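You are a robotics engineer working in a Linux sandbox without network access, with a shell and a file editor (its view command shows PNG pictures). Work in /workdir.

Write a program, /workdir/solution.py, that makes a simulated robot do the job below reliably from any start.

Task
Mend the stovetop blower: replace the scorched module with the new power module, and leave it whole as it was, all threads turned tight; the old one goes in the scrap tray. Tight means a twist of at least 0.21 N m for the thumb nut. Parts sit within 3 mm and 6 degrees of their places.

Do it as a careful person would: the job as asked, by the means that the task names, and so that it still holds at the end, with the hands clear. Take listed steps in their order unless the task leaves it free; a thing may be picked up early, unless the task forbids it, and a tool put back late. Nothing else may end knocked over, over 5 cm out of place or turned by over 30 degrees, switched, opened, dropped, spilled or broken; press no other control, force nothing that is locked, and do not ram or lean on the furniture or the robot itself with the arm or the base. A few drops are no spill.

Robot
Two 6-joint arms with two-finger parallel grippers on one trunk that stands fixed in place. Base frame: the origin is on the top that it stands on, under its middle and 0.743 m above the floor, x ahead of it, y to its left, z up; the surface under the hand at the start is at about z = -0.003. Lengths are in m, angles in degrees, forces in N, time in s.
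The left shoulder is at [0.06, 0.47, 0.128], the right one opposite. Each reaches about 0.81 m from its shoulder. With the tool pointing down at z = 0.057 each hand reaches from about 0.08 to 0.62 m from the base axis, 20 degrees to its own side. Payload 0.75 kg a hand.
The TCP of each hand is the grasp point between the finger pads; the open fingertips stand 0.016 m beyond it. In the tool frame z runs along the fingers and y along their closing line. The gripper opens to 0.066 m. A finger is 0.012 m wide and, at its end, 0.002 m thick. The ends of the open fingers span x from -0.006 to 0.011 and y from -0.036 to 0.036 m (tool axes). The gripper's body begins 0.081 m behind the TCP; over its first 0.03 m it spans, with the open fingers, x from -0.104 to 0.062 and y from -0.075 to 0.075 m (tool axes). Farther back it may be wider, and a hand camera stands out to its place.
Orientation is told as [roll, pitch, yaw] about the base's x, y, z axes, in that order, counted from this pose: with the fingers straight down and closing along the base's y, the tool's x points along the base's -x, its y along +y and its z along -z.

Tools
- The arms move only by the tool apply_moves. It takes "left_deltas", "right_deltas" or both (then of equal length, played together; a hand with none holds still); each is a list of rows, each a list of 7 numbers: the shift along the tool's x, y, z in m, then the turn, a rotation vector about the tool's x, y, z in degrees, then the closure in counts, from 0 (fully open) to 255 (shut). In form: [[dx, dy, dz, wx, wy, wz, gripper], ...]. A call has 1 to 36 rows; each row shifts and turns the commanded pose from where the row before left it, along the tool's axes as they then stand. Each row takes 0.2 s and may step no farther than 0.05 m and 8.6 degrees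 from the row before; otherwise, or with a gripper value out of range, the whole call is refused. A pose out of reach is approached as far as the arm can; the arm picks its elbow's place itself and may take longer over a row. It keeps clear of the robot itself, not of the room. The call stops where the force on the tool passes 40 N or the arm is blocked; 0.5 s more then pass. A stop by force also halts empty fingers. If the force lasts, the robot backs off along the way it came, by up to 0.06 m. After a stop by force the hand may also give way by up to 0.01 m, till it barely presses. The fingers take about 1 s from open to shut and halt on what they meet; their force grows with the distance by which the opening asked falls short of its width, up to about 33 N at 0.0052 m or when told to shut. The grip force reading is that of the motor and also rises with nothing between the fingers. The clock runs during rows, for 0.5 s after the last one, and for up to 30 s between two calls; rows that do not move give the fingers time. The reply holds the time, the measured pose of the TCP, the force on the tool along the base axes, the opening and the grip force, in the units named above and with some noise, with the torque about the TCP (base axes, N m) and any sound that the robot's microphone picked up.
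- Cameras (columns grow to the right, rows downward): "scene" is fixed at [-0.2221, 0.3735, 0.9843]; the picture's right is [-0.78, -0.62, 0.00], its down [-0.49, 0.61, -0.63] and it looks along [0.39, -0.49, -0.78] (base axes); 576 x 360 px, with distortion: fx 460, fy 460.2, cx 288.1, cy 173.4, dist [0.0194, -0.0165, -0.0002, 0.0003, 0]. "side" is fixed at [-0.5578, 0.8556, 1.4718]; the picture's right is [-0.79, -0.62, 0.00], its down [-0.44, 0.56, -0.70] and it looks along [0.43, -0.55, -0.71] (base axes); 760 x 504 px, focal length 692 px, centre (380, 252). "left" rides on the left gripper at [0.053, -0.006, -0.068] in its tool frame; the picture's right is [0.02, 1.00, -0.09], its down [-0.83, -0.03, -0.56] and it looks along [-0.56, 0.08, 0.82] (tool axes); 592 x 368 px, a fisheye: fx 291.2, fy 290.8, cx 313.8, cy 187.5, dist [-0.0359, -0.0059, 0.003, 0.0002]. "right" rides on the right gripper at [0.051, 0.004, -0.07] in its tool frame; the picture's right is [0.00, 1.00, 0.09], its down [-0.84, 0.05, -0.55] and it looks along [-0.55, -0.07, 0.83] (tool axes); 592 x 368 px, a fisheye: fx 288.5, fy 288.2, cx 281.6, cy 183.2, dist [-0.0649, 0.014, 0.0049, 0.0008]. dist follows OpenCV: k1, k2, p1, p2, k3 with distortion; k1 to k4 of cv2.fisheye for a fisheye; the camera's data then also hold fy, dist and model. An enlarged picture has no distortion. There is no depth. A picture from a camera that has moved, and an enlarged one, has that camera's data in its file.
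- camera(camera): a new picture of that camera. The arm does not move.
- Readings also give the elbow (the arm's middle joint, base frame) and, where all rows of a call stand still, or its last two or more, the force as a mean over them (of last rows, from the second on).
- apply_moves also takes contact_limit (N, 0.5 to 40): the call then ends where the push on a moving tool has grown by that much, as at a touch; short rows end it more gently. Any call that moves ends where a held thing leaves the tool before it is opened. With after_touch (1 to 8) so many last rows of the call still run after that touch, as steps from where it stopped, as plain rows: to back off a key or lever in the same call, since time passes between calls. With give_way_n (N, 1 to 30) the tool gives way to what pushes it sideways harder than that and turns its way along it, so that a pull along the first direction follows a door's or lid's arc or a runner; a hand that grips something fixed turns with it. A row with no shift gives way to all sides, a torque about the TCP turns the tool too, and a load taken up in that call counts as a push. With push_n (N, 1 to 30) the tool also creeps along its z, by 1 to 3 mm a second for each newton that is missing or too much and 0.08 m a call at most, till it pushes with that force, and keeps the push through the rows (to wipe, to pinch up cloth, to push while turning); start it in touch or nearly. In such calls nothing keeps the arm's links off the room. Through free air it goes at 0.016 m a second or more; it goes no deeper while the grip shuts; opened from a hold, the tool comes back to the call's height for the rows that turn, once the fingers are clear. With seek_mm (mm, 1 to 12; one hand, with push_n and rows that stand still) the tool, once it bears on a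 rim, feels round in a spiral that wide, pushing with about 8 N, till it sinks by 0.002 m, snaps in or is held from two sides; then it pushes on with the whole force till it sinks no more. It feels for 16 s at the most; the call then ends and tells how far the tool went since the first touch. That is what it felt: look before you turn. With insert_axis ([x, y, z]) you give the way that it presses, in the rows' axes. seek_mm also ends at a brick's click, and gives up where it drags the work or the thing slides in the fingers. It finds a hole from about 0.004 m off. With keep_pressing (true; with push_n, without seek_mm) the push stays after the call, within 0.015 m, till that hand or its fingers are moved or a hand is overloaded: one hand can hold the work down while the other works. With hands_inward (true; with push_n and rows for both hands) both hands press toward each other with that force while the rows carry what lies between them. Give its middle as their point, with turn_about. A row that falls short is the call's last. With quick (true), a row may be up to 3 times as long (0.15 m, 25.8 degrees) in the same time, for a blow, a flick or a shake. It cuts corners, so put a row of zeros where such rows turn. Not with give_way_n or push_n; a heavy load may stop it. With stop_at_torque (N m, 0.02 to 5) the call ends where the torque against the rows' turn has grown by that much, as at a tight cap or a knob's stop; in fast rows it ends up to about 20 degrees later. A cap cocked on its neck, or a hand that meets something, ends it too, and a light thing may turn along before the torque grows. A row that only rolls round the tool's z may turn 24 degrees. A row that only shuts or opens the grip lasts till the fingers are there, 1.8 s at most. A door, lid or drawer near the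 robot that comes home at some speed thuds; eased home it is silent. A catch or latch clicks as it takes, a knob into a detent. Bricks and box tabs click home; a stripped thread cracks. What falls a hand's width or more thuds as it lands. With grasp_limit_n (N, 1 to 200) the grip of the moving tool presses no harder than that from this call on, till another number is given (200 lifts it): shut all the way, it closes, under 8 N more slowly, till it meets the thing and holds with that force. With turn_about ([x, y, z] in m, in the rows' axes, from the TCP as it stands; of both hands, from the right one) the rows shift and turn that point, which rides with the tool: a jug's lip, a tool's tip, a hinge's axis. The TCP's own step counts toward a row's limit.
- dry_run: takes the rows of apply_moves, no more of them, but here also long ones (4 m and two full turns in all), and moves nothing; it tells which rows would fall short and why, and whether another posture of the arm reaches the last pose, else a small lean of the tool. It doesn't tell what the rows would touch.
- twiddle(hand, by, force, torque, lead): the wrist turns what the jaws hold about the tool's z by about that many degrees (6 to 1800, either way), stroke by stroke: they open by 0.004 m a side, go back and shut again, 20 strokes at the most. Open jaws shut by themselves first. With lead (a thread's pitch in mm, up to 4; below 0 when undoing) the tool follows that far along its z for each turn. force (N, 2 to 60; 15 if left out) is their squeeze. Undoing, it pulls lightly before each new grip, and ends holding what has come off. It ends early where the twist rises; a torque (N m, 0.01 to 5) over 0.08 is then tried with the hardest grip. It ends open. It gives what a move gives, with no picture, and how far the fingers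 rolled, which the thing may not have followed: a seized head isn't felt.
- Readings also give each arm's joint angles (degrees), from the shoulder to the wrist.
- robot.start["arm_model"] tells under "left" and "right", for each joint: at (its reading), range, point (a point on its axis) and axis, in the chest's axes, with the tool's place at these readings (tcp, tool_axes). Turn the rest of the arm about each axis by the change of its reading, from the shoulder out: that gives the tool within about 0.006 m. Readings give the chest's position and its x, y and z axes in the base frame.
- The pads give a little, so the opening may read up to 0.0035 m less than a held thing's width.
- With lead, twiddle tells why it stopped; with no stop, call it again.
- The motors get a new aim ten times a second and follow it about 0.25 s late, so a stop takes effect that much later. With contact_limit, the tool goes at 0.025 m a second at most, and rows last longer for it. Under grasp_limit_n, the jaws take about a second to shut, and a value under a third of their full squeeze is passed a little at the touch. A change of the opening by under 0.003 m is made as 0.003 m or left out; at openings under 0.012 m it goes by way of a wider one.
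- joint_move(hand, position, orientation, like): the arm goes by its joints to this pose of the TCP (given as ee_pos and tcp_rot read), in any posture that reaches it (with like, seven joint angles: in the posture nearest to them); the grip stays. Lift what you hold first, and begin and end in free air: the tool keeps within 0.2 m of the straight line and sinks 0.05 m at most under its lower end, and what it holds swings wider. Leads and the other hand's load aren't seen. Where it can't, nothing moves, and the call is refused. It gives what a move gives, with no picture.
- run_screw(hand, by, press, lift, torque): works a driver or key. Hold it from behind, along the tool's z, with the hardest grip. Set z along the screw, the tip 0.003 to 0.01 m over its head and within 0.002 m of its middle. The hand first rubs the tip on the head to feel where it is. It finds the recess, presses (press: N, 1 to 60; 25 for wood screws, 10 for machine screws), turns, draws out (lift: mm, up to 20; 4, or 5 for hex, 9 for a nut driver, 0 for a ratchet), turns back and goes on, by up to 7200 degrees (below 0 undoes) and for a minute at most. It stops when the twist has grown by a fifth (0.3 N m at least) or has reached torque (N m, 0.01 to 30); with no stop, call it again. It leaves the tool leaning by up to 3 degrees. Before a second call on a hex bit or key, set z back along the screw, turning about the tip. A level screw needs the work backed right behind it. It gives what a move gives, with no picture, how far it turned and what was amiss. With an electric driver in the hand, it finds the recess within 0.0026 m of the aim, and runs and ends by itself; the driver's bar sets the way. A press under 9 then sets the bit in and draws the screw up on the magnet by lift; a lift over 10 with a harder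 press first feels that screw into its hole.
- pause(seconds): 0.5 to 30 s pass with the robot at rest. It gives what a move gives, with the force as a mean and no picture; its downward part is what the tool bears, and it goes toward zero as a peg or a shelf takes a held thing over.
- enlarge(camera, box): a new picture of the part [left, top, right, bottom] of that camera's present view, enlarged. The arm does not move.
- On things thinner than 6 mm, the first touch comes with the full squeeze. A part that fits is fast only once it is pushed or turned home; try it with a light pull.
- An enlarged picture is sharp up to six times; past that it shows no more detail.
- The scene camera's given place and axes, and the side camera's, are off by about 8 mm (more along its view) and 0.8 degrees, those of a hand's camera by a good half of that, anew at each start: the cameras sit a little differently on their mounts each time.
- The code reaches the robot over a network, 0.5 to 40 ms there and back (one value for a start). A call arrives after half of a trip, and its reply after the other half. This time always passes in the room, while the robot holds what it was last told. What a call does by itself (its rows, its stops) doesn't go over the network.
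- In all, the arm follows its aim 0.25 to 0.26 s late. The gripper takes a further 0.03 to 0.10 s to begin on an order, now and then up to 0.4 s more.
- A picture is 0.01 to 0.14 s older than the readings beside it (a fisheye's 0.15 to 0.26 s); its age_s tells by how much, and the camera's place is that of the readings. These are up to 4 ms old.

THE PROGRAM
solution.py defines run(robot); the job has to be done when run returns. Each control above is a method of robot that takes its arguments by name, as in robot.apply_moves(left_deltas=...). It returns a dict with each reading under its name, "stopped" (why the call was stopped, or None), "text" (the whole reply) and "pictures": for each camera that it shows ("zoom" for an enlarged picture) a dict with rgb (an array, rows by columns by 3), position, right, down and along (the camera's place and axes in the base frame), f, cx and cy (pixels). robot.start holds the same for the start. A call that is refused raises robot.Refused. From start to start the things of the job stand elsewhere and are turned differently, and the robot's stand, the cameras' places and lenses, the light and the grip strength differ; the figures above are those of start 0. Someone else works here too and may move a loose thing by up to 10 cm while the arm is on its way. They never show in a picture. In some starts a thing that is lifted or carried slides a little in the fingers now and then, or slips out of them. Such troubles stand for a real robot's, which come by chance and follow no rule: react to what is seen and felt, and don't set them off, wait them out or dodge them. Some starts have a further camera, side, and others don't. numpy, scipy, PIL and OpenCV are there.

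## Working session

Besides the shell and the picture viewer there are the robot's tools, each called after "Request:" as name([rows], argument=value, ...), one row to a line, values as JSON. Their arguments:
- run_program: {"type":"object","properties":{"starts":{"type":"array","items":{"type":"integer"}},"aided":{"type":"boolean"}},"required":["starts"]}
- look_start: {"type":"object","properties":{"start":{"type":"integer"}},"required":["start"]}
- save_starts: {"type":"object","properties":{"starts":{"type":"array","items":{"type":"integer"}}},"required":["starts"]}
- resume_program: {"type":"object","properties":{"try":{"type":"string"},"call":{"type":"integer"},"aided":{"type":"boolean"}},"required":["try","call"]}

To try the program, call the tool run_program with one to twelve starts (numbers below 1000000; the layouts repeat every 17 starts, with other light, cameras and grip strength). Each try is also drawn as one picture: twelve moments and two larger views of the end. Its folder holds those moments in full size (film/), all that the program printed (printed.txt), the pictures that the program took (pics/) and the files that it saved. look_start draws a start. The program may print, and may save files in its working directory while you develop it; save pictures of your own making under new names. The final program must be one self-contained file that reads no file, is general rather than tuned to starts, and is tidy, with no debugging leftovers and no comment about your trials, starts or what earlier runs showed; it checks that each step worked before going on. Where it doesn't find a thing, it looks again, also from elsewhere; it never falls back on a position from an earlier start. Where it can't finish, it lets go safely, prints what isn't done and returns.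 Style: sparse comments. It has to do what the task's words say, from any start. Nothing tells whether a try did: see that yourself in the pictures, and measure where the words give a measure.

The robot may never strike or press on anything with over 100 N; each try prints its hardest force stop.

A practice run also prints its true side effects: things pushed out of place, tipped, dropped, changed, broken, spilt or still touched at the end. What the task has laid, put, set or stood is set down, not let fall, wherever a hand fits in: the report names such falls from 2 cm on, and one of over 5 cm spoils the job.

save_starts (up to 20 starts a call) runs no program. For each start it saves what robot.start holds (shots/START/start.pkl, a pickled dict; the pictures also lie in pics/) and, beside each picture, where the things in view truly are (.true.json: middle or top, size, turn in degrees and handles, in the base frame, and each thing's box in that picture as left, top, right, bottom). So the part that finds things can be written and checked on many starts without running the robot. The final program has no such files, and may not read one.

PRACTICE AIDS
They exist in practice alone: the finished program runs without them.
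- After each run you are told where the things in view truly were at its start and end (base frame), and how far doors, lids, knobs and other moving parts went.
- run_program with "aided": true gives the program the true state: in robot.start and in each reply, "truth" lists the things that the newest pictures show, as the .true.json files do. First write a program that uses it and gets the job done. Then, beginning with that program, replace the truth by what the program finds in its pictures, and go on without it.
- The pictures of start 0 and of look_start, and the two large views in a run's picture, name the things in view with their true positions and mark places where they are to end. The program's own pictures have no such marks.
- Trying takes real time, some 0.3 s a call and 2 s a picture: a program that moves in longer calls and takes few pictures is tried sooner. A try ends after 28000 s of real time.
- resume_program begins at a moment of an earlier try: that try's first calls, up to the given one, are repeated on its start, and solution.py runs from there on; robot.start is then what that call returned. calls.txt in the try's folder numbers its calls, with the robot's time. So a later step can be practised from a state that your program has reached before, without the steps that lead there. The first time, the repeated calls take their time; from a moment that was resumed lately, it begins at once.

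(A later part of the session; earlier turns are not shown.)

```bash
cd /workdir; cat dev/parts/9_nuts.py dev/parts/z_job.py
```

```text
# ---------------------------------------------------------------- the thumb nuts

# twists as the wrist reads them (N m), with its own friction of about 0.08 on top of the nut's
ROLLING, FIRM, TIGHT = 0.32, 0.36, 0.42
WRIST_STIFFNESS, PRESS, ROLL_LIMIT = 0.225, 9, 173


class Spanner:
    """Open fingers astride a nut, which turn it in strokes that stay clear of the motor and the blades."""

    def __init__(self, bench, nut):
        self.arm, self.nut, self.bench = bench.arm_for(nut.here()), nut, bench
        self.wide = opening(bench, nut)
        nut.local = raised(nut.seat, nut.local[2, 3] - nut.seat[2, 3])
        grip, view = approach(self.arm, nut, self.choose)
        self.pad = nut.local @ grip @ PAD
        self.rise = self.measure(view)
        self.arm.move(bench.foot.here() @ self.pad @ inverse(PAD) @ shift(z=-0.025))
        self.centre()

    def choose(self):
        """The grip in the middle of the longest free stroke."""
        arm, obstacles = self.arm, self.arm.obstacles([self.nut])
        tips = raised(self.bench.foot.here() @ self.nut.seat, 5.3 * MM) @ DOWN
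        tools = [tips @ turn(z=roll - self.roll(tips)) @ inverse(PAD) for roll in np.arange(2.5, 360, 5)]
        room = np.array([arm.room(T, self.wide, obstacles, slack=4) for T in tools])
        for self.half, least in ((40, 7.5), (35, 7.5), (30, 7.5), (25, 7), (20, 4.5)):
            swept = np.array([np.roll(room, k) for k in range(-self.half // 5, self.half // 5 + 1)]).T
            merit, T = best_of([(rooms.min() + 0.02 * rooms.mean(), T) for rooms, T in zip(swept, tools)
                                if arm.reaches(T @ back(self.nut))])
            if merit > least * MM:
                note("stroke room", self.half * 2, merit * 1e3, heading((inverse(self.bench.foot.here()) @ T)[:2, 0]), arm.joints(T))
                return inverse(self.nut.here()) @ T
        return None

    def roll(self, tips):
        return self.arm.joints(tips @ inverse(PAD))[5]

    def centre(self, height=0):
        roll = self.roll(self.bench.foot.here() @ self.pad)
        excess = max(0, abs(roll) + self.half - ROLL_LIMIT) / 2
        self.pad, self.half = self.pad @ turn(z=-np.sign(roll) * excess), self.half - excess
        if self.half < 17.5:
            raise Trouble("the blower has turned")
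        self.axis, self.angle = raised(self.bench.foot.here() @ self.pad, height), 0
        self.arm.align(PAD, self.axis, 0, 0.7 * MM, 0.004)
        self.arm.relax()

    def measure(self, view=None):
        """How far the nut stands above its seat."""
        view = view or look(self.arm, self.nut)
        if not view:
            raise Trouble("the blower has moved")
        self.rise = misfit(self.bench, view, self.nut)[2]
        self.nut.local = raised(self.nut.seat, self.rise)
        return self.rise

    def astray(self):
        """How far the blower has turned since the hand was centred."""
        return abs(offset(self.axis, self.bench.foot.here() @ self.pad)[5])

    def keep_centred(self):
        miss = offset(self.bench.foot.here() @ self.pad, self.arm.here() @ PAD)
        note("off centre", miss[:3] * 1e3, self.arm.gap * 1e3)
        if length(miss[:2]) > 2 * MM or abs(miss[2]) > 1.8 * MM or self.astray() > 4:
            self.centre()

    def station(self, angle):
        q = self.arm.dipped(PAD, self.axis @ turn(z=angle))
        return np.r_[self.arm.q[:3], q[3:]]

    def swing(self, angle, step=20):
        """Rows that turn the hand about the nut, clockwise from above, to this angle."""
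        angles = np.linspace(self.angle, angle, int(np.ceil(abs(angle - self.angle) / step)) + 1)
        stations, self.angle = [self.station(a) for a in angles], angle
        return self.arm.rows(stations[1:], stations[0]) + self.arm.rest(1)

    def spin(self, angle):
        """Turns a free-running nut by about that angle with a light grip; gives how far it rose."""
        arm, before = self.arm, self.rise
        for left in range(max(1, int(abs(angle) / 2 / self.half)), 0, -5):
            self.keep_centred()
            rows, end = [], np.sign(angle) * self.half
            for _ in range(min(left, 5)):
                rows += self.swing(-end) + arm.jaw_rows(0) + self.swing(end) + arm.jaw_rows(self.wide)
            arm.squeeze = GRIP["nut"].squeeze
            arm.play(rows)
            self.measure()
            if self.astray() > 6:
                break
        return self.rise - before

    def clamp(self, sense):
        """Takes the full grip for a stroke, and bears down so that the blower stays put."""
        self.keep_centred()
        self.arm.squeeze = 200
        self.arm.play(self.swing(-sense * self.half) + self.arm.jaw_rows(0, 3))
        self.arm.dip(PRESS * self.arm.span(self.axis) ** 2 / SHOULDER_STIFFNESS, free=False)

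    def release(self):
        self.arm.relax()
        self.arm.jaws(self.wide)
        self.measure()

    def loosen(self):
        self.clamp(-1)
        self.arm.play(self.swing(-self.half, 6))
        self.release()

    def wring(self):
        """One firm stroke in steps that shorten as the twist grows; tells whether the nut is tight."""
        def tight():
            fingers_rolled = max(twists) > max(ROLLING, twists[-1] + 0.13)
            return fingers_rolled or max(twists) >= TIGHT or sum(twists[-3:]) >= 3 * FIRM

        arm, nut, twists = self.arm, self.nut, [0]
        self.clamp(1)
        while self.angle < self.half and not tight():
            arm.play(self.swing(min(self.half, self.angle + np.interp(nut.twist, (0.15, 0.3), (15, 5))), 6))
            twists.append((WRIST_STIFFNESS * (arm.aim - arm.q)[5] + arm.twist) / 2)
            nut.twist = max(twists[-1], 0.9 * nut.twist)
            note("step", self.angle, (arm.aim - arm.q)[5], arm.twist * 10, arm.gap * 1e3, (arm.here() @ PAD - self.axis)[:3, 3] * 1e3)
        self.release()
        return tight()

    def comes_off(self):
        """Tries the nut with a light pull, and keeps hold of it if it rises while the blower stays."""
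        arm, nut, foot = self.arm, self.nut, self.bench.foot
        self.centre(self.rise - 2.5 * MM)
        arm.jaws(0, GRIP["nut"].squeeze)
        nut.place(nut.here(), arm)
        seen = look(arm, foot) and look(arm, nut, 0.008)
        start, stud, hand = nut.here(), foot.here() @ nut.seat, arm.here()
        for _ in range(3):
            if (nut.here() - start)[2, 3] < 3.5 * MM:
                arm.dip(-5 * MM, free=False)
        seen = seen and look(arm, foot) and look(arm, nut, 0.008)
        pulled, dragged = (nut.here() - start)[2, 3], length((foot.here() @ nut.seat - stud)[:3, 3])
        note("pull", bool(seen), pulled * 1e3, dragged * 1e3)
        if seen and pulled > max(2 * dragged, 2 * MM):
            return True
        nut.carrier, nut.local = foot, raised(nut.seat, self.rise)
        arm.dip((arm.here() - hand)[2, 3], free=False)
        arm.jaws(self.wide)
        self.measure()
        return False


def undo(bench, nut):
    """Unscrews a nut till it rises no more, and lifts it off."""
    spanner, rising = Spanner(bench, nut), False
    for _ in range(40):
        if rising:
            rising = spanner.spin(-450) > 0.4 * PITCH
        elif spanner.rise > 3.5 * MM and spanner.comes_off():
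            return take_up(spanner.arm, nut)
        else:
            spanner.loosen()
            rising = spanner.astray() < 10
    raise Trouble(f"the {nut.name} doesn't come loose")


def run_down(bench, nut):
    """Spins a nut down to about a turn above its seat; tells whether it got there."""
    spanner, stalls = Spanner(bench, nut), 0
    for _ in range(30):
        if spanner.rise < 1.5 * MM or spanner.rise < 3 * MM and (stalls > 1 or spanner.astray() > 6) or stalls > 5:
            break
        stalls = stalls + 1 if spanner.spin(min(450, (spanner.rise - 1.1 * MM) / PITCH * 360)) > -0.15 * MM else 0
        if stalls > 1 and spanner.rise > 3 * MM and spanner.wring():
            break
    let_go(spanner.arm, nut)
    return spanner.rise < 3 * MM


def snug(bench, nut):
    """Gives a nut half a turn at most; 2 if it was tight at once, 1 if it came tight, else 0."""
    spanner, verdict = Spanner(bench, nut), 0
    for stroke in range(round(105 / spanner.half)):
        if spanner.wring():
            verdict = 1 + (stroke == 0 and spanner.half + spanner.angle < 60)
            break
    let_go(spanner.arm, nut)
    note("snug", nut.name, verdict)
    return verdict


def tighten(bench, nuts):
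    """Tightens the nuts by turns, so that the stack stays level, till each is found tight on a fresh try."""
    verdicts = []
    for nut in nuts * 10:
        verdicts.append(snug(bench, nut))
        if verdicts[-2:] == [2, 2]:
            return
    raise Trouble("the nuts don't come tight")

# ---------------------------------------------------------------- mishaps

def retrieve(bench, thing):
    """Finds a lost thing, which may have fallen back onto the part that it was over."""
    foot, last = bench.foot, thing.here()
    places = [raised(foot.here() @ thing.seat, THREAD * (thing.kind == "nut")), *perches(bench, thing)[:1]]
    places = [T for T in places if length((T - last)[:2, 3]) < 0.06]
    if on_blower(bench, last) and last[2, 3] < stud_top(bench):
        places.append(last)
    for T in places:
        thing.place(T)
        if confirm(bench, thing, T):
            break
    else:
        thing.place(shift(*last[:2, 3]) @ lying(bench, thing))
        search(bench, thing)
    thing.lost = False
    if on_blower(bench, thing.here()):
        thing.place(thing.here(), foot)
        seated(bench.lookout(thing.here()), thing)


def let_down(arm, thing):
    """Puts a held thing down by feel, on a free place if the arm gets there."""
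    room, T = best_place(arm, thing, inverse(thing.local), parking([arm], thing))
    with contextlib.suppress(NoWay):
        if room > 0:
            arm.travel(raised(T, 0.06) @ inverse(thing.local))
    floor = raised(arm.here(), arm.bench.table - thing.body().low[2])
    with contextlib.suppress(Trouble):
        arm.play(arm.rows(arm.line(arm.here(), floor, 0.004)[1:]), contact_limit=10)
    thing.place(thing.here())
    thing.lost = True
    let_go(arm, thing)


def free_hands(bench):
    """Gets the hands into free air after a mishap, and notes what they have lost."""
    for arm in bench.arms:
        for thing in bench.carried_by(arm):
            if not holds(arm, thing):
                thing.place(thing.here())
                thing.lost, arm.load = True, 0
        held = bench.carried_by(arm)
        if arm.closure == 255 and not held:
            arm.jaws(min(arm.gap + 0.007, OPEN))
        if bench.foot and arm.here()[2, 3] < 0.2:
            arm.move(raised(arm.here(), max(0.01, lift(bench, (held or [arm])[0].here()))), 0.006, free=False)
        for thing in held:
            if not look(arm, thing, 0.03):
                let_down(arm, thing)


def unload(bench, arm):
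    for thing in bench.carried_by(arm):
        set_down(arm, thing, parking([arm], thing))


def stand_back(bench, arm):
    for thing in bench.carried_by(arm):
        let_down(arm, thing)
    arm.go_home()


# ---------------------------------------------------------------- the job

def take_off(bench, thing):
    if thing.carrier is None and not on_blower(bench, thing.here()):
        return
    if thing.kind == "nut" and thing.carrier is bench.foot:
        undo(bench, thing)
    arm = thing.carrier if thing.carrier in bench.arms else bench.arm_for(thing.here())
    pile = perches(bench, thing)
    set_down(arm, thing, pile if can_carry(arm, thing, pile) else parking([arm], thing))


def scrap(bench, thing):
    tray = bench.tray
    for _ in range(3):
        if thing.carrier not in bench.arms:
            keep_track(bench, tray)
            if (abs(apply(inverse(tray.here()), thing.body().centre)) < [0.043, 0.029, 0.026]).all():
                return
            set_right(bench, thing)
        places = [raised(tray.here(), 4 * MM) @ turn(z=yaw) for yaw in range(0, 360, 90)]
        set_down(porter(bench, thing, places), thing, places)
    raise Trouble(f"the {thing.name} isn't in the tray")


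def put_on(bench, thing):
    if thing.carrier is not bench.foot:
        set_right(bench, thing)
        mount(porter(bench, thing, seats(bench, thing)), thing)
    if thing.kind == "nut" and not run_down(bench, thing):
        undo(bench, thing)
        raise Trouble(f"the {thing.name} doesn't take to its thread")


class Job:
    def __init__(self, robot):
        self.bench = Bench(robot)
        self.mishaps = (Trouble, robot.Refused, ValueError, cv2.error)
        self.steps = [("find the blower, the power module and the scrap tray", self.survey, None)]

    def survey(self, bench, _):
        """Finds all things, calibrates the arms on the blower, and lays out the steps."""
        for arm in bench.arms:
            arm.go_home()
            arm.jump(arm.joints(arm.home))
        bench.things, bench.fixtures = [], [POLE, *BASES]
        views = scan(bench)
        T = find_blower(bench, views)
        bench.foot = bench.add("blower", "foot")
        bench.foot.place(T)
        bench.add("bracket", "bracket", carrier=bench.foot)
        bench.fixtures.append(spot_leaflet(views, bench.table, bench.bodies()))
        note("leaflet", bench.fixtures[-1].corners[:, :2].mean(0) * 1e3)
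        bench.main = bench.arm_for(shift(y=-0.02) @ T)
        T, bench.scale = tune(bench.main, False)
        note("tuned", T[:3, 3] * 1e3, heading(T[:2, 0]), bench.scale * 100)
        bench.things, bench.table = [], T[2, 3]
        bench.foot = foot = bench.add("blower", "foot")
        foot.place(T)
        old, *stack = [bench.add(name, kind, carrier=foot, colour=colour) for name, kind, colour in (
            ("scorched module", "module", "brass"), ("copper plate", "copper", "warm"),
            ("heat sink", "sink", None), ("motor bracket", "bracket", None))]
        new = bench.add("power module", "module", colour="white")
        bench.tray = bench.add("scrap tray", "tray", colour="red")
        with contextlib.suppress(Trouble):
            tune(bench.main.partner, True)
        for thing in (new, bench.tray):
            search(bench, thing, views)
        allot(bench.main, stack[:0:-1])
        nuts = [bench.add(name, "nut", carrier=foot, colour="brass", x=x)
                for name, x in (("first nut", -STUD_X), ("second nut", STUD_X))]
        self.steps += [(f"take the {part.name} off", take_off, part) for part in nuts + stack[::-1]]
        self.steps += [(f"scrap the {old.name}", scrap, old)]
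        self.steps += [(f"put the {part.name} on", put_on, part) for part in [new] + stack + nuts[::-1]]
        self.steps += [("tighten the nuts", tighten, nuts)]
        self.steps += [(f"clear the {arm.side} hand", stand_back, arm) for arm in bench.arms]

    def perform(self, action, subject):
        """Tries a step till it works, looking for things from another side each time."""
        for outlook in (0, 15, -60, 60, -120, 120, -15):
            self.bench.outlook = outlook
            try:
                if outlook:
                    free_hands(self.bench)
                for thing in self.bench.things:
                    if thing.lost:
                        retrieve(self.bench, thing)
                action(self.bench, subject)
                return True
            except self.mishaps as mishap:
                print(f"Mishap: {mishap}")
                note("AGAIN", mishap)
        return False

    def give_up(self):
        for action, arm in itertools.product((unload, stand_back), self.bench.arms):
            with contextlib.suppress(*self.mishaps):
                free_hands(self.bench)
            self.bench.things = [thing for thing in self.bench.things if not thing.lost]
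            self.perform(action, arm)

    def work(self):
        while self.steps and self.perform(*self.steps[0][1:]):
            del self.steps[0]
        if self.steps:
            self.give_up()
            print("Not done: " + "; ".join(label for label, _, _ in self.steps) + ".")
        else:
            print("The blower is mended, and the scorched module is in the scrap tray.")


def run(robot):
    Job(robot).work()

# ---- practice harness
```

```bash
cd /workdir; du -sh runs/* | sort -h | tail -30; du -sh shots dev pics; ls runs/034_start21 | head; du -sh runs/034_start21/*
```

```text
20M	runs/022_start30
20M	runs/022_start32
20M	runs/022_start33
21M	runs/023_start34
21M	runs/023_start35
21M	runs/023_start36
21M	runs/023_start40
21M	runs/023_start44
21M	runs/023_start45
21M	runs/023_start46
21M	runs/023_start48
21M	runs/033_start0
21M	runs/033_start13
23M	runs/033_start5
25M	runs/033_start1
27M	runs/033_start16
30M	runs/005_start3
30M	runs/033_start3
203M	runs/034_start27
233M	runs/034_start32
243M	runs/034_start24
270M	runs/034_start22
348M	runs/034_start28
394M	runs/034_start29
409M	runs/034_start21
409M	runs/034_start33
416M	runs/034_start31
421M	runs/034_start25
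432M	runs/034_start18
518M	runs/034_start26
77M	shots
3.0M	dev
956K	pics
calls.txt
dbg
film
film.png
log.txt
pics
printed.txt
solution.py
16K	runs/034_start21/calls.txt
283M	runs/034_start21/dbg
4.0M	runs/034_start21/film
1.7M	runs/034_start21/film.png
64K	runs/034_start21/log.txt
120M	runs/034_start21/pics
4.0K	runs/034_start21/printed.txt
92K	runs/034_start21/solution.py
```

```bash
cd /workdir; cat dev/parts/4_arm.py dev/parts/5_bench.py
```

```text
# ---------------------------------------------------------------- arms

DOWN = turn(y=180)
OPEN = 0.066
SHOULDER_STIFFNESS = 220
SIGHT = np.array([-0.25, 0, 0.97])
UPPER_ARM, FOREARM, WRIST = np.array([0.05955, 0, 0.3]), 0.3, 0.1997
JOINT_LOW = np.array([-170, -95, 26, -120, 22, -170])
JOINT_HIGH = np.array([170, 66, 168, 120, 122, 170])
# base shift and tilt, joint offsets, camera shift and turn
ERROR_SPREAD = np.r_[[0.012] * 3, 0.3, 0.3, 2.5, 1, 1, 3, 2, 3, [0.006] * 3, [0.5] * 3]


def within_limits(path, slack=0):
    return all(((q > JOINT_LOW - slack) & (q < JOINT_HIGH + slack)).all() for q in path)


class Kinematics:
    """One arm's geometry in degrees, with the errors that the pictures reveal."""

    def __init__(self, side):
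        self.side, self.sign = side, 1 if side == "left" else -1
        self.shoulder = np.array([0.06, 0.47 * self.sign, 0.1281])
        self.errors = np.zeros(len(ERROR_SPREAD))
        self.doubt = 8 * MM

    def elbow(self, q):
        return pose(self.shoulder) @ turn(z=q[0]) @ turn(y=q[1]) @ pose(UPPER_ARM) @ turn(y=q[2])

    def forward(self, q):
        return self.elbow(q) @ shift(z=FOREARM) @ turn(z=q[3]) @ turn(y=q[4]) @ turn(z=q[5]) @ shift(z=WRIST)

    def backward(self, T):
        wrist = T[:3, 3] - T[:3, 2] * WRIST - self.shoulder
        upper, crook = length(UPPER_ARM), np.arctan2(UPPER_ARM[0], UPPER_ARM[2])
        bend = np.arccos(np.clip((wrist @ wrist - upper ** 2 - FOREARM ** 2) / (2 * upper * FOREARM), -1, 1))
        lift = np.arctan2(length(wrist[:2]), wrist[2]) - np.arctan2(FOREARM * np.sin(bend), upper + FOREARM * np.cos(bend))
        rest = (turn(z=heading(wrist)) @ turn(y=(lift + bend) / DEG)).T @ T
        return np.array([heading(wrist), (lift - crook) / DEG, (bend + crook) / DEG, heading(rest[:2, 2]),
                         np.arccos(np.clip(rest[2, 2], -1, 1)) / DEG, heading([-rest[2, 0], rest[2, 1]])])

    def footing(self, errors):
        return pose(self.shoulder + errors[:3]) @ turn(*errors[3:5]) @ pose(-self.shoulder)

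    def tool(self, q, errors=None):
        errors = self.errors if errors is None else errors
        return self.footing(errors) @ self.forward(q + errors[5:11])

    def joints(self, T):
        return self.backward(inverse(self.footing(self.errors)) @ T) - self.errors[5:11]

    def span(self, T):
        return length(T[:2, 3] - self.shoulder[:2])

    def reaches(self, *poses):
        return within_limits(map(self.joints, poses))


class Arm(Kinematics):
    """Drives one arm joint by joint, allowing for how far each joint trails its command."""

    def __init__(self, robot, side):
        super().__init__(side)
        self.robot, self.closure, self.squeeze = robot, 0, 200
        self.white, self.load = None, 0
        self.lag = np.array([[-0.1, -0.4, -0.4, -0.15, -0.3, -0.1], [0.1, 0.6, -0.05, 0.1, 0.3, 0.15]])
        self.read(robot.start)
        self.command, self.aim = self.forward(self.q), self.q
        self.lens = robot.start["pictures"][side]
        self.mount = inverse(self.command) @ camera_pose(self.lens)

    def read(self, reply):
        rotation = Rotation.from_euler("xyz", reply[self.side + "_tcp_rot"], degrees=True).as_matrix()
        self.q = self.backward(pose(reply[self.side + "_ee_pos"], rotation) @ DOWN)
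        self.gap = reply[self.side + "_finger_gap"]
        self.twist = reply[self.side + "_moment"][2]

    def here(self):
        return self.tool(self.q)

    def jump(self, q):
        """A move by the joints, which also sets the commanded pose outright."""
        T = self.forward(q)
        position = T[:3, 3].round(4)
        angles = Rotation.from_matrix((T @ DOWN)[:3, :3]).as_euler("xyz", degrees=True).round(1)
        like = np.insert(q * [-self.sign, 1, 1, -self.sign, 1, -self.sign], 2, 0)
        self.read(self.robot.joint_move(hand=self.side, position=position.tolist(), orientation=angles.tolist(),
                                        like=like.tolist()))
        self.command = pose(position, Rotation.from_euler("xyz", angles, degrees=True).as_matrix()) @ DOWN
        self.aim = self.backward(self.command)

    def row(self):
        step = offset(np.eye(4), inverse(self.command) @ self.forward(self.aim))
        step = np.r_[step[:3].round(4), step[3:].round(1)]
        self.command = self.command @ nudge(np.eye(4), step)
        return [*step.tolist(), self.closure]

    def lags(self, q):
        """How far each joint trails a rising and a falling command; weight adds to it."""
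        upper, fore, hand = np.sin(np.cumsum(q[[1, 2, 4]] + [11, -11, 0]) * DEG) * [0.306, FOREARM, WRIST]
        elbow = fore + 0.35 * hand + self.load * (fore + hand)
        return self.lag + np.outer([1.4, 3], [0, elbow + (1.6 + self.load) * upper, elbow, 0, 0, 0])

    def rows(self, path, start=None):
        last, rows = self.q if start is None else start, []
        for q in path:
            moving = abs(q - last) > 0.1
            self.aim = np.where(moving, q - np.where(q > last, *self.lags(q)), self.aim)
            last = np.where(moving, q, last)
            rows.append(self.row())
        return rows

    def rest(self, count=2):
        return [[0] * 6 + [self.closure]] * count

    def jaw_rows(self, gap, count=1):
        self.closure = int(np.clip(round(255 * (1 - gap / OPEN)), 0, 255))
        return self.rest(count)

    def play(self, rows, **limits):
        for first in range(0, len(rows), 36):
            batch = rows[first:first + 36]
            quick = any(length(row[:3]) > 0.049 or length(row[3:6]) > 8.5 for row in batch)
            reply = self.robot.apply_moves(**{self.side + "_deltas": batch}, grasp_limit_n=self.squeeze, quick=quick,
                                           **limits)
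            self.read(reply)
            if reply["stopped"] or "out of reach" in reply["text"]:
                self.jump(self.q)
                raise Trouble(reply["stopped"] or "a pose was out of reach")

    def jaws(self, gap, squeeze=None):
        self.squeeze = squeeze or self.squeeze
        self.play(self.jaw_rows(gap, 3))

    def follow(self, path, free=True):
        """Goes through these joint angles; in free air it learns the joints' lag from where they end."""
        drift = path[-1] - [self.q, *path][max(0, len(path) - 5)]
        self.play(self.rows(path) + self.rest())
        note("  moved", (self.q - path[-1]) * 10, (self.here() - self.tool(path[-1]))[:3, 3] * 1e3, drift, (self.q - self.aim) * 10)
        if free:
            news = np.clip(self.q - self.aim - self.lags(self.q), -0.6, 0.6) * [drift > 0.3, drift < -0.3]
            self.lag += 0.7 * news - 0.4 * news.clip(-0.2, 0.2)

    def line(self, start, goal, pace):
        step = offset(start, goal)
        count = int(max(2, np.ceil(length(step[:3]) / pace), np.ceil(length(step[3:]) / 5)))
        return [self.joints(nudge(start, step * k / count)) for k in range(count + 1)]

    def move(self, goal, pace=0.012, free=True):
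        self.follow(self.line(self.here(), goal, pace)[1:], free)

    def dipped(self, carried, goal):
        """Joint angles that bring a frame in the hand to goal by the shoulder and the wrist alone."""
        def miss(angles):
            return offset(self.tool(angles) @ carried, goal)[[0, 1, 2, 5]]

        q, used = self.q.copy(), [1, 3, 4, 5]
        for _ in range(4):
            slopes = np.array([miss(q) - miss(q + step) for step in 0.01 * np.eye(6)[used]]).T * 100
            q[used] += np.linalg.solve(slopes, miss(q))
        return q

    def trim(self, carried, goal, tolerance):
        """Small steps stick, so each wrist joint that is off draws back and runs up again."""
        for allowed in tolerance + np.array([0, 0, 0, 0.1, 0.2, 0.3, 0.5, 0.7, 1]) * MM:
            q = self.dipped(carried, goal)
            miss = abs(q - self.q) * DEG * [0, 0, 0, 0.22, 0.22, 0.05]
            if length(miss) < allowed:
                break
            wrong = miss > 0.55 * allowed
            self.follow([np.where(wrong, q - back, self.q) for back in (0.8, 0.8, 0.8, 0.4, 0, 0)])

    def nod(self, depth):
        return np.array([0, depth / self.span(self.here()) / DEG, 0, 0, 0, 0])

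    def align(self, carried, goal, height, tolerance, pace=0.008):
        """Brings a frame in the hand down to that height over goal, the last stretch by the shoulder alone."""
        self.move(self.tool(self.joints(goal @ inverse(carried)) - self.nod(height + 0.011)), pace)
        for above in (height + 5 * MM, height, height):
            if above > 0:
                self.trim(carried, goal, tolerance)
            depth = (self.here() @ carried - goal)[2, 3] - above
            if depth > 1.2 * MM:
                self.dip(depth)

    def dip(self, depth, free=True):
        self.follow([self.q + self.nod(depth * k / 3) for k in (1, 2, 3)], free)

    def touch_down(self, depth):
        """Goes down by about that depth, till something bears the load, then takes the pressure off."""
        floor, step = self.here()[2, 3] - depth, 5
        grain = MM * min(1, self.span(self.here()) / 0.4)
        for _ in range(10):
            start = self.here()[2, 3]
            self.dip(step * grain, free=False)
            gone, left = start - self.here()[2, 3], self.here()[2, 3] - floor
            note("touch", gone * 1e3, left * 1e3)
            if left < -3 * MM or gone < 2 * grain and (left < 1.5 * MM or step > 5):
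                break
            step = 9 if gone < 2 * grain else 5
        self.relax()

    def relax(self):
        self.aim = self.q - self.lags(self.q).mean(0)
        self.play([self.row()] + self.rest(1))

    def glance(self):
        picture = self.robot.camera(camera=self.side)["pictures"][self.side]
        if self.white is None:
            colours = np.asarray(picture["rgb"], "f4")[30:150].reshape(-1, 3) + 1
            bright = colours[colours.mean(1) >= np.median(colours.mean(1))]
            self.white = np.median(bright / bright.mean(1, keepdims=True), axis=0)
        return View(self, picture)

    def zoom(self, centre, radius):
        local = apply(inverse(self.here() @ nudge(self.mount, self.errors[11:])), centre)
        half = np.clip(np.arctan2(max(radius, 0.06), length(local)) * self.lens["f"], 40, 150)
        size = np.array(self.lens["rgb"].shape[1::-1])
        middle = np.clip(pixels(self.lens, local), half, size - [half, half + 60])
        box = np.r_[middle - half, middle + half].astype(int).tolist()
        return View(self, self.robot.enlarge(camera=self.side, box=box)["pictures"]["zoom"])

    def viewpoint(self, target, height, spin=0, outward=0, sideways=0):
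        """A tool pose at about that height from which target is seen clear of the fingers, or None."""
        for more in range(0, 60, 6):
            T = turn(z=heading(target - self.shoulder)) @ turn(sideways, -outward - more) @ turn(z=spin) @ DOWN
            sight = T[:3, :3] @ SIGHT
            T[:3, 3] = target + sight * (height + 0.065 - target[2]) / sight[2] - T[:3, :3] @ self.mount[:3, 3]
            if sight[2] < -0.5 and self.reaches(T):
                return T
        return None


# ---------------------------------------------------------------- the bench and the ways across it

AMPLE, REACH = 0.015, 0.53
JOINT_PACE = np.array([4, 3, 4, 6, 6, 12])
JOINT_LEVER = np.array([0.5, 0.5, 0.45, 0.25, 0.25, 0.12]) * DEG


class Thing:
    """A part, with its pose kept in the frame of the foot or the hand that carries it."""

    def __init__(self, name, kind, scale, colour=None, x=0):
        self.name, self.kind, self.colour = name, kind, colour
        self.shape = model(kind, scale)
        self.seat = seat(kind, scale, x) if kind in SEAT else None
        self.carrier = self.local = self.berth = None
        self.twist, self.lost = 0, False

    def here(self):
        return self.carrier.here() @ self.local if self.carrier else self.local

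    def place(self, T, carrier=None):
        self.carrier, self.local = carrier, inverse(carrier.here()) @ T if carrier else T

    def body(self):
        return self.shape.at(self.here())


class Bench:
    """All that is known of the work place."""

    def __init__(self, robot):
        self.arms = [Worker(robot, side, self) for side in ("left", "right")]
        self.arms[0].partner, self.arms[1].partner = self.arms[::-1]
        self.things, self.fixtures = [], []
        self.main = self.foot = self.tray = None
        self.table, self.scale, self.outlook = -0.005, 1.0, 0

    def arm_for(self, T):
        """The main arm if T is within its reach, else the nearer one."""
        return min(self.arms, key=lambda arm: 0 if arm is self.main and arm.span(T) < REACH else arm.span(T))

    def lookout(self, T):
        arm = self.arm_for(T)
        return arm.partner if arm.blinkered() else arm

    def add(self, *details, carrier=None, **more):
        thing = Thing(*details, self.scale, **more)
        if carrier:
            thing.carrier, thing.local = carrier, thing.seat
        self.things.append(thing)
        return thing

    def named(self, name):
        return next(thing for thing in self.things if thing.name == name)

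    def carried_by(self, carrier):
        return [thing for thing in self.things if thing.carrier is carrier]

    def bodies(self, skip=()):
        return self.fixtures + [thing.body() for thing in self.things if thing not in skip and thing.local is not None]


class Worker(Arm):
    """An arm that keeps clear of what stands on the bench."""

    def __init__(self, robot, side, bench):
        super().__init__(robot, side)
        self.bench, self.partner, self.away = bench, None, False
        self.home = shift(0.25, 0.4 * self.sign, 0.36) @ DOWN

    def blinkered(self):
        """Whether a big part in the hand takes up much of the camera's view."""
        return any(thing.shape.radius > 0.04 for thing in self.bench.carried_by(self))

    def limbs(self, q):
        return [PALM.at(self.tool(q)), SLEEVE.at(self.footing(self.errors) @ self.elbow(q + self.errors[5:11]))]

    def obstacles(self, skip=()):
        waiting = self.partner.limbs(self.partner.joints(self.partner.home))
        return self.bench.bodies([*skip, *self.bench.carried_by(self)]) + waiting

    def room(self, T, gap, obstacles, limit=AMPLE, slack=0):
        """The hand's clearance at a working pose and above it; the fingers may come closer than the rest."""
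        if not within_limits([self.joints(T)], slack):
            return -1
        limit = fingers(gap).at(raised(T, 4 * MM)).clearance(obstacles, limit - 4 * MM) + 4 * MM
        for limb in self.limbs(self.joints(T)):
            limit = limb.clearance(obstacles, min(limit, limb.low[2] - self.bench.table))
        hand = Shape.union([fingers(gap), PALM])
        for height in np.arange(0.03, 0.2, 0.03) if T[2, 3] < 0.06 else ():
            limit = hand.at(raised(T, height)).clearance(obstacles, limit) if limit > 0 else limit
        return limit

    def via(self, T, height=0, inward=0):
        """T lifted to that height, set more upright, and drawn toward home till the arm reaches it."""
        def drawn(step):
            return nudge(T, np.r_[step, 0, 0, heading(radial + step) - heading(radial)])

        rise, radial = max(0, height - T[2, 3]), T[:3, 3] - self.shoulder
        T = nudge(T, np.r_[0, 0, rise, np.cross(T[:3, 2], [0, 0, -1]) / DEG * min(1, rise / 0.25)])
        home = unit((self.home[:3, 3] - T[:3, 3]) * [1, 1, 0])
        return next(filter(self.reaches, (drawn(home * (inward + 0.01 * k)) for k in range(20))), T)

    def route(self, goal):
        """A clear way to goal in three legs of joint angles: up, across and down."""
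        def clearance(q):
            shapes = [moving.at(self.tool(q)), *self.limbs(q)]
            return min(shape.clearance(obstacles, min(0.05, shape.low[2] - self.bench.table)) for shape in shapes)

        def clear(a, b, margin):
            span, gone = length((b - a) * JOINT_LEVER), 0
            while gone < span:
                q = a + (b - a) * gone / span
                free = clearance(q)
                if free < min(margin, *(np.minimum(slack, 0.6 * slack) + 0.08 * length((q - ends) * JOINT_LEVER))):
                    return False
                gone += max(0.7 * free, 0.006)
            return True

        moving = Shape.union([fingers(self.gap)] + [thing.shape.at(thing.local) for thing in self.bench.carried_by(self)])
        obstacles = self.obstacles()
        choices = np.array([(12, 12, 12), (2, 12, 2), (2, 2, 2), (-3, 12, -3), (-3, 2, -3)]) * MM + 2 * self.doubt
        start, ends = self.tool(self.q.clip(JOINT_LOW - 1, JOINT_HIGH + 1)), np.array([self.q, self.joints(goal)])
        slack = np.array([clearance(q) - MM for q in ends])
        if not self.reaches(goal) or slack[1] < 0:
            raise NoWay("the hand doesn't fit where it has to go")
        for margins, inward, height in itertools.product(choices, (0, 0.06, 0.15), (0, 0.14, 0.2, 0.25, 0.3, 0.34, 0.39)):
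            up, over = self.via(start, height, inward), self.via(goal, height, inward)
            legs = [self.line(start, up, 0.06), [self.joints(up), self.joints(over)], self.line(over, goal, 0.06)]
            smooth = all(abs(np.diff(legs[k], axis=0)).max() < 40 and within_limits(legs[k], 3.8) for k in (0, 2))
            if smooth and all(clear(a, b, margins[k]) for k in (1, 0, 2) for a, b in zip(legs[k], legs[k][1:])):
                return legs
        raise NoWay("there is no clear way for the arm")

    def spread(self, gap):
        """Sets the jaws, after rising clear if there is no room for that."""
        if gap > self.gap and fingers(gap).at(self.here()).clearance(self.obstacles(), AMPLE) < 8 * MM:
            self.travel(self.via(self.here(), 0.3))
        self.jaws(gap)

    def go_home(self):
        if self.away:
            self.travel(self.home)
            self.away = False

    def travel(self, goal):
        self.partner.go_home()
        self.away, path = True, [self.q]
        for leg in self.route(goal):
            rows = (abs(np.diff(leg, axis=0)) / JOINT_PACE).max() * (len(leg) - 1)
            if rows > 0.03:
                shares = (1 - np.cos(np.linspace(0, np.pi, int(rows) + 4)[1:])) / 2
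                path += list(np.transpose([np.interp(shares, np.linspace(0, 1, len(leg)), j) for j in np.transpose(leg)]))
        self.follow(path)

    def overlook(self, target, height, spin=0, outward=0, sideways=0):
        """Takes the camera to where it sees target; tells whether there is such a place."""
        obstacles, margin = self.obstacles(), 0.015 + 3 * self.doubt
        for higher in (0, 0.03, 0.06, 0.1, 0.15, 0.2):
            T = self.viewpoint(target, height + higher, spin, outward, sideways)
            if T is not None and self.room(T, OPEN, obstacles, 2 * margin) > margin:
                with contextlib.suppress(NoWay):
                    self.travel(T)
                    return True
        return False
```

```bash
cd /workdir; for s in 18 25 28 31 33; do rm -f runs/034_start$s/dbg/*.pkl; done; rm -rf runs/0*/pics; rm -rf runs/00* runs/01* runs/020* runs/024* runs/025* runs/026* runs/027* runs/030*; du -sh .; cat lg; cat tw; cat ag; cat mv_; cat st; cat build.sh
```

```text
2.6G	.
#!/bin/bash
# lg RUNGLOB [from] [to]
d=$(ls -d /workdir/runs/$1 | tail -1); awk -v a=${2:-0} -v b=${3:-99999} '$1+0>=a && $1+0<=b && $1 ~ /^[0-9]+$/' $d/log.txt | sed 's/-0\.0\b/0/g; s/\b0\.0\b/0/g; s/\b0\././g' | (if [ -z "$M" ]; then grep -v "  moved"; else cat; fi) | cut -c1-170
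#!/usr/bin/env python3
# tw RUNGLOB : compact view of nut work
import sys,glob,re,numpy as np
for d in sorted(glob.glob('/workdir/runs/'+sys.argv[1])):
    print('##',d.split('start')[1],end='');on=False
    for l in open(d+'/log.txt'):
        w=l.replace('[',' ').replace(']',' ').split()
        if len(w)<2: continue
        if w[1]=='=====':
            on=w[2] in('tighten','run_down') or (len(sys.argv)>2 and 'nut' in w)
            if on: print('\n'+w[0],*w[2:4],end=': ')
        if not on: continue
        if w[1]=='step': print('%d'%round(100*(0.225*float(w[3])+float(w[4])/10)/2),end=' ')
        if w[1]=='misfit': print('<%s>'%w[-4],end=' ')
        if w[1]=='look' and w[2]=='blower' and (abs(float(w[-1]))>2 or max(abs(float(w[-6])),abs(float(w[-5])))>3): print('(%d,%d,%d°)'%tuple(round(float(w[k])) for k in(-6,-5,-1)),end=' ')
        if w[1]=='snug': print('=%s%s\n  '%(w[2][0],w[-1]),end=' ')
        if w[1]=='pull': print('PULL',*w[2:],end=' ')
        if w[1] in('!!','AGAIN'): print('{'+w[0],l.split(None,1)[1].strip()[:70]+'}',end=' ')
    print()
#!/usr/bin/env python3
# ag RUNGLOB [before] [after] : context of mishaps
import sys,glob,re
B,A=(int(x) for x in (sys.argv[2:]+['2','0'][len(sys.argv)-2:])[:2])
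for d in sorted(glob.glob('/workdir/runs/'+sys.argv[1])):
    L=[l.rstrip() for l in open(d+'/log.txt') if '  moved' not in l];I=sorted({j for i,l in enumerate(L) if 'AGAIN' in l for j in range(max(0,i-B),min(len(L),i+A+1))})
    if I: print('##',d.split('/')[-1])
    for j in I: print(re.sub(r'\b0\.','.',re.sub(r'-?\b0\.0\b','0',L[j]))[:150])
#!/usr/bin/env python3
# mv_ RUNGLOB : blower motion per step (sum of look corrections)
import sys,glob,numpy as np
for d in sorted(glob.glob('/workdir/runs/'+sys.argv[1])):
    out=[];cur=None
    for l in open(d+'/log.txt'):
        w=l.replace('[',' ').replace(']',' ').split()
        if len(w)>2 and w[1]=='=====': cur=[w[0]+':'+w[2][:4]+w[3][:3],np.zeros(6),0];out.append(cur)
        if len(w)>2 and w[1]=='look' and w[2]=='blower': v=np.array(w[-6:],float);cur[1]+=v;cur[2]+=1
    print(d.split('/')[-1].replace('_start',':'),*['%s(%d,%d,%d°/%d)'%(n,*v[[0,1,5]].round(),c) for n,v,c in out if abs(v[:2]).max()>5 or abs(v[5])>3])
#!/usr/bin/env python3
# st RUNGLOB : score statistics and odd looks
import sys,glob,re,numpy as np,collections
S=collections.defaultdict(list);odd=[]
for d in sorted(glob.glob('/workdir/runs/'+sys.argv[1])):
    k=d.split('start')[1]
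    for l in open(d+'/log.txt'):
        m=re.match(r'(\d+) (look|confirm|misfit) (.*) (\d\.\d\d) \[(.*)\]',l)
        if m:
            v=np.array(m[5].split(),float);kind=m[3].split()[-1];S[m[2],kind].append((float(m[4]),k+':'+m[1]))
            if m[2]=='look' and (abs(v[:3]).max()>3.5 or abs(v[3:5 if kind=='nut' else 6]).max()>4): odd.append(k+':'+re.sub(r'\b0\.','.',l.strip().replace('look ','')))
for k,v in sorted(S.items()): v.sort();print(*k,len(v),'med',v[len(v)//2][0],'low',*['%.2f@%s'%x for x in v[:4]])
if len(sys.argv)<3: print('\n'.join(odd))
#!/bin/bash
# ./build.sh  -> practice build with harness ; ./build.sh final -> clean
cd /workdir; python3 - "$1" <<'P'
import glob,sys,re
s='\n\n\n'.join(open(f).read().strip('\n') for f in sorted(glob.glob('dev/parts/*.py')))+'\n'
if sys.argv[1]=='final': s=re.sub(r'(?m)^\s*note\(.*\n','',s)
else: s+=open('dev/debug.py').read()+(open('dev/'+sys.argv[1]+'.py').read() if sys.argv[1] else '')
compile(s,'solution.py','exec');open('solution.py','w').write(s);print(len(s.split('\n')),'lines')
P
```

```bash
cd /workdir; grep -n "closed" runs/03[2-4]*/log.txt | grep copper
```

```text
runs/033_start0/log.txt:256:285 closed copper plate -0.21 [0.3 0.1 0.7 -0.4 -0.1 -0.1]
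runs/033_start0/log.txt:364:384 closed copper plate -0.21 [-0.1 0.2 -0.2 -0.3 -0.1 -0.1]
runs/033_start0/log.txt:382:401 closed copper plate -0.21 [-0.4 0.5 0.5 -0.3 -0.1 0.2]
runs/033_start1/log.txt:285:310 closed copper plate -0.36 [1.5 -0.2 -0.6 0.2 -0.2 -0.1]
runs/033_start1/log.txt:357:376 closed copper plate 10.44 [-0.1 -0.9 -0.2 0.1 -0.1 -0.1]
runs/033_start1/log.txt:367:385 closed copper plate 10.44 [-0.3 -0.4 -0.5 0.0 0.0 0.0]
runs/033_start1/log.txt:377:394 closed copper plate 10.44 [0.1 -0.2 -0.5 0.1 -0.2 0.0]
runs/033_start1/log.txt:387:403 closed copper plate 10.44 [-0.9 0.2 -0.7 0.0 -0.1 -0.2]
runs/033_start1/log.txt:397:412 closed copper plate 10.44 [-0.6 -0.4 -1.0 0.0 0.1 -0.0]
runs/033_start1/log.txt:411:425 closed copper plate -0.36 [-0.3 -0.9 -0.1 0.1 -0.2 -0.1]
runs/033_start13/log.txt:252:267 closed copper plate -0.16 [0.4 0.9 -1.2 0.1 0.0 0.2]
runs/033_start13/log.txt:384:389 closed copper plate -0.16 [-0.2 1.5 0.1 -0.0 0.1 0.0]
runs/033_start14/log.txt:257:282 closed copper plate -0.62 [-0.9 -0.5 -1.2 -0.1 -0.0 -0.1]
runs/033_start14/log.txt:368:386 closed copper plate -0.62 [-1.2 1.7 -0.1 0.1 0.2 0.2]
runs/033_start16/log.txt:266:298 closed copper plate -0.14 [0.8 1.9 -0.7 0.2 -0.2 -0.2]
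runs/033_start16/log.txt:360:384 closed copper plate -0.14 [0.6 0.4 0.1 0.1 -0.4 -0.7]
runs/033_start3/log.txt:319:338 closed copper plate -0.43 [0.4 1.3 -0.5 0.1 -0.2 -0.0]
runs/033_start3/log.txt:439:447 closed copper plate -0.43 [0.6 1.3 -0.8 0.2 -0.0 0.1]
runs/033_start3/log.txt:453:462 closed copper plate -0.43 [0.2 -0.2 0.0 -0.0 -0.2 0.1]
runs/033_start5/log.txt:265:282 closed copper plate -0.63 [-0.6 -0.5 -1.0 -0.2 -0.0 0.0]
runs/033_start5/log.txt:386:399 closed copper plate -0.63 [0.8 0.2 -0.8 -0.2 -0.3 -0.3]
runs/033_start6/log.txt:257:297 closed copper plate -0.65 [-0.1 0.3 -1.7 0.1 -0.1 0.1]
runs/033_start6/log.txt:346:379 closed copper plate -0.65 [-0.4 -0.3 -0.0 -0.1 -0.3 -0.0]
runs/033_start7/log.txt:307:334 closed copper plate -0.09 [-0.3 1.7 -1.8 0.5 0.2 0.2]
runs/033_start7/log.txt:393:412 closed copper plate -0.09 [1.4 2.8 0.6 0.2 -0.7 -0.3]
runs/033_start9/log.txt:244:269 closed copper plate -0.41 [-0.9 -0.5 0.6 0.2 -0.2 0.2]
runs/034_start18/log.txt:268:292 closed copper plate -0.35 [0.1 -0.3 0.0 0.2 0.0 -0.2]
runs/034_start18/log.txt:428:447 closed copper plate -0.35 [-0.4 0.8 -0.5 0.2 0.0 -0.0]
runs/034_start21/log.txt:608:599 closed copper plate -0.28 [0.2 -0.5 -0.7 0.0 0.0 -0.2]
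runs/034_start22/log.txt:228:255 closed copper plate -0.30 [-0.2 0.6 -0.9 0.1 -0.1 -0.3]
runs/034_start22/log.txt:343:363 closed copper plate -0.30 [1.0 0.2 -0.5 -0.1 0.1 -0.4]
runs/034_start24/log.txt:283:301 closed copper plate -0.30 [0.3 0.2 -1.3 0.1 0.0 0.2]
runs/034_start25/log.txt:316:348 closed copper plate -0.48 [0.7 -0.6 -0.5 0.0 -0.3 0.0]
runs/034_start25/log.txt:419:441 closed copper plate -0.48 [-0.6 -0.0 -1.2 -0.0 -0.1 0.0]
runs/034_start25/log.txt:438:460 closed copper plate -0.48 [0.9 -0.0 0.4 0.2 -0.4 -0.1]
runs/034_start26/log.txt:279:308 closed copper plate 0.04 [-0.2 -0.6 -0.9 0.2 0.2 0.2]
runs/034_start26/log.txt:369:390 closed copper plate 0.04 [0.5 -0.0 0.5 0.2 -0.1 -0.2]
runs/034_start27/log.txt:279:298 closed copper plate -0.69 [-0.8 -0.1 -1.0 -0.2 -0.0 -0.4]
runs/034_start28/log.txt:246:276 closed copper plate -0.58 [-1.1 -0.1 0.4 0.7 0.5 -0.3]
runs/034_start28/log.txt:335:356 closed copper plate -1.28 [-0.7 0.8 -1.0 0.2 0.1 0.2]
runs/034_start31/log.txt:316:347 closed copper plate -0.64 [0.5 -0.2 0.0 -0.1 -0.3 -0.2]
runs/034_start31/log.txt:439:462 closed copper plate -0.64 [-0.8 1.0 -0.0 -0.2 0.1 -0.1]
runs/034_start31/log.txt:457:480 closed copper plate -0.64 [0.4 3.5 -0.1 0.5 -0.6 -0.1]
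runs/034_start32/log.txt:328:365 closed copper plate -0.07 [-0.6 -2.2 -1.3 -0.6 0.2 -0.4]
runs/034_start32/log.txt:427:456 closed copper plate -0.07 [-1.1 0.4 -1.1 0.1 -0.1 0.3]
runs/034_start33/log.txt:260:293 closed copper plate -0.33 [-0.5 0.7 -1.0 0.1 0.0 -0.2]
runs/034_start33/log.txt:402:429 closed copper plate -0.33 [-0.2 -0.0 -0.3 -0.0 -0.1 -0.1]
```

```bash
cd /workdir; ./lg 034_start24 280 400; echo; ./lg 034_start27 280 360
```

```text
283 closed heat sink -.53 [.6 -.1 .4 -.4 -.2 .2]
285 look heat sink .69 [1.1 .1 -.2 .4 .1 .1]
287 look heat sink .74 [.5 0 .2 .3 -.6 0]
289 touch 3.26 .20
290 touch .39 -.19
294 look heat sink .65 [.3 .3 -.4 0 0 .2]
294 ===== take_off copper plate 780 1154
294 grip copper plate 9.94
295 grip copper plate 9.94
297 look blower .63 [-.3 -.8 -2.2 .2 .4 -.1]
301 closed copper plate -.30 [.3 .2 -1.3 .1 0 .2]
303 look copper plate .75 [-.3 -1.2 .6 .4 -.2 0]
304 !! None ['heard: thud']
305 look copper plate .79 [-1.1 -.1 -1.0 .8 -.7 .4]
307 touch .10 9.93
308 touch -.00 9.93
312 look copper plate .74 [2.0 -2.6 .1 0 0 .1]
312 ===== scrap scorched module 816 1192
315 confirm scrap tray .56 [219.1 -112.9 -.2]
315 grip scorched module 7.70
316 grip scorched module 7.70
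319 look blower .54 [.5 -.4 1.2 0 -.3 .4]
323 closed scorched module -38.90 [-1.2 .1 -.9 0 0 .2]
323 AGAIN the fingers missed the scorched module
328 confirm scrap tray .53 [219.6 -113.2 .5]
328 grip scorched module 7.72
329 grip scorched module 7.72
332 look blower .54 [.3 .9 0 -.1 0 0]
337 closed scorched module -38.90 [.5 .2 -.5 -.5 .5 -.2]
337 AGAIN the fingers missed the scorched module
342 confirm scrap tray .53 [218.2 -111.8 .3]
342 grip scorched module 7.72
343 grip scorched module 7.72
346 look blower .56 [-1.1 -3.1 -1.5 .1 -.1 -.2]
350 closed scorched module -38.90 [-2.2 1.0 -1.5 .1 0 -.6]
350 AGAIN the fingers missed the scorched module
355 confirm scrap tray .51 [219.0 -110.6 .5]
355 grip scorched module 7.72
356 grip scorched module 7.72
359 look blower .59 [.7 2.2 0 -.1 .3 0]
363 closed scorched module 6.60 [.6 1.1 -1.1 .1 0 .2]
369 closed scorched module -38.90 [-1.3 -.4 1.2 .1 .3 .2]
369 AGAIN the fingers missed the scorched module
374 confirm scrap tray .54 [218.8 -109.5 0]
374 grip scorched module 7.71
375 grip scorched module 7.71
378 look blower .54 [-.2 -2.2 .2 .1 -.4 -.1]
384 closed scorched module -38.90 [.2 .5 -.7 .1 -.2 -.2]
384 AGAIN the fingers missed the scorched module
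389 confirm scrap tray .53 [217.1 -110.6 .1]
389 grip scorched module 7.72
390 grip scorched module 7.72
393 look blower .61 [.5 2.0 -.1 0 .4 0]
398 closed scorched module -38.90 [-.9 .9 .2 -.1 .3 .2]
398 AGAIN the fingers missed the scorched module

281 closed heat sink -1.01 [.8 -.5 -.1 -.2 -.3 0]
283 look heat sink .72 [-.4 .1 .4 .1 -.2 0]
285 look heat sink .67 [-.3 -.4 .1 -.4 .1 0]
287 touch .61 1.40
291 look heat sink .68 [0 .1 -.1 -.1 0 .1]
291 ===== take_off copper plate 707 1022
291 grip copper plate 9.86
292 grip copper plate 9.86
294 look blower .57 [1.5 -1.0 -1.9 -.1 -.2 -.2]
298 closed copper plate -.69 [-.8 -.1 -1.0 -.2 0 -.4]
300 look copper plate .77 [-.9 -.1 1.8 -.1 -.2 0]
302 look copper plate .71 [-.2 .1 -.2 -.1 .2 .2]
304 touch .15 9.80
305 touch -.01 9.81
309 look copper plate .68 [.6 .7 -.7 -.1 0 -.2]
309 ===== scrap scorched module 741 1061
312 confirm scrap tray .54 [258.9 -134.8 4.9]
312 grip scorched module 1.85
312 grip scorched module 10.80
313 grip scorched module 10.80
316 look blower .54 [-1.6 .3 .8 .2 .2 0]
320 closed scorched module -37.29 [-1.3 .5 -1.0 .1 .3 .1]
320 AGAIN the fingers missed the scorched module
325 confirm scrap tray .52 [259.4 -135.3 4.7]
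325 grip scorched module -2.28
325 grip scorched module 10.80
326 grip scorched module 10.80
329 look blower .54 [.5 -.9 -.8 -.4 -.3 -.1]
335 closed scorched module 5.91 [-.7 .9 -1.8 .5 0 -.4]
340 closed scorched module -37.29 [-.3 .3 .7 0 .2 .3]
340 AGAIN the fingers missed the scorched module
345 confirm scrap tray .51 [255.8 -130.4 4.8]
345 grip scorched module 1.85
345 grip scorched module 10.80
346 grip scorched module 10.80
349 look blower .54 [.3 .5 0 .1 0 -.1]
355 closed scorched module 5.91 [.4 2.7 -1.1 .4 0 -.1]
```

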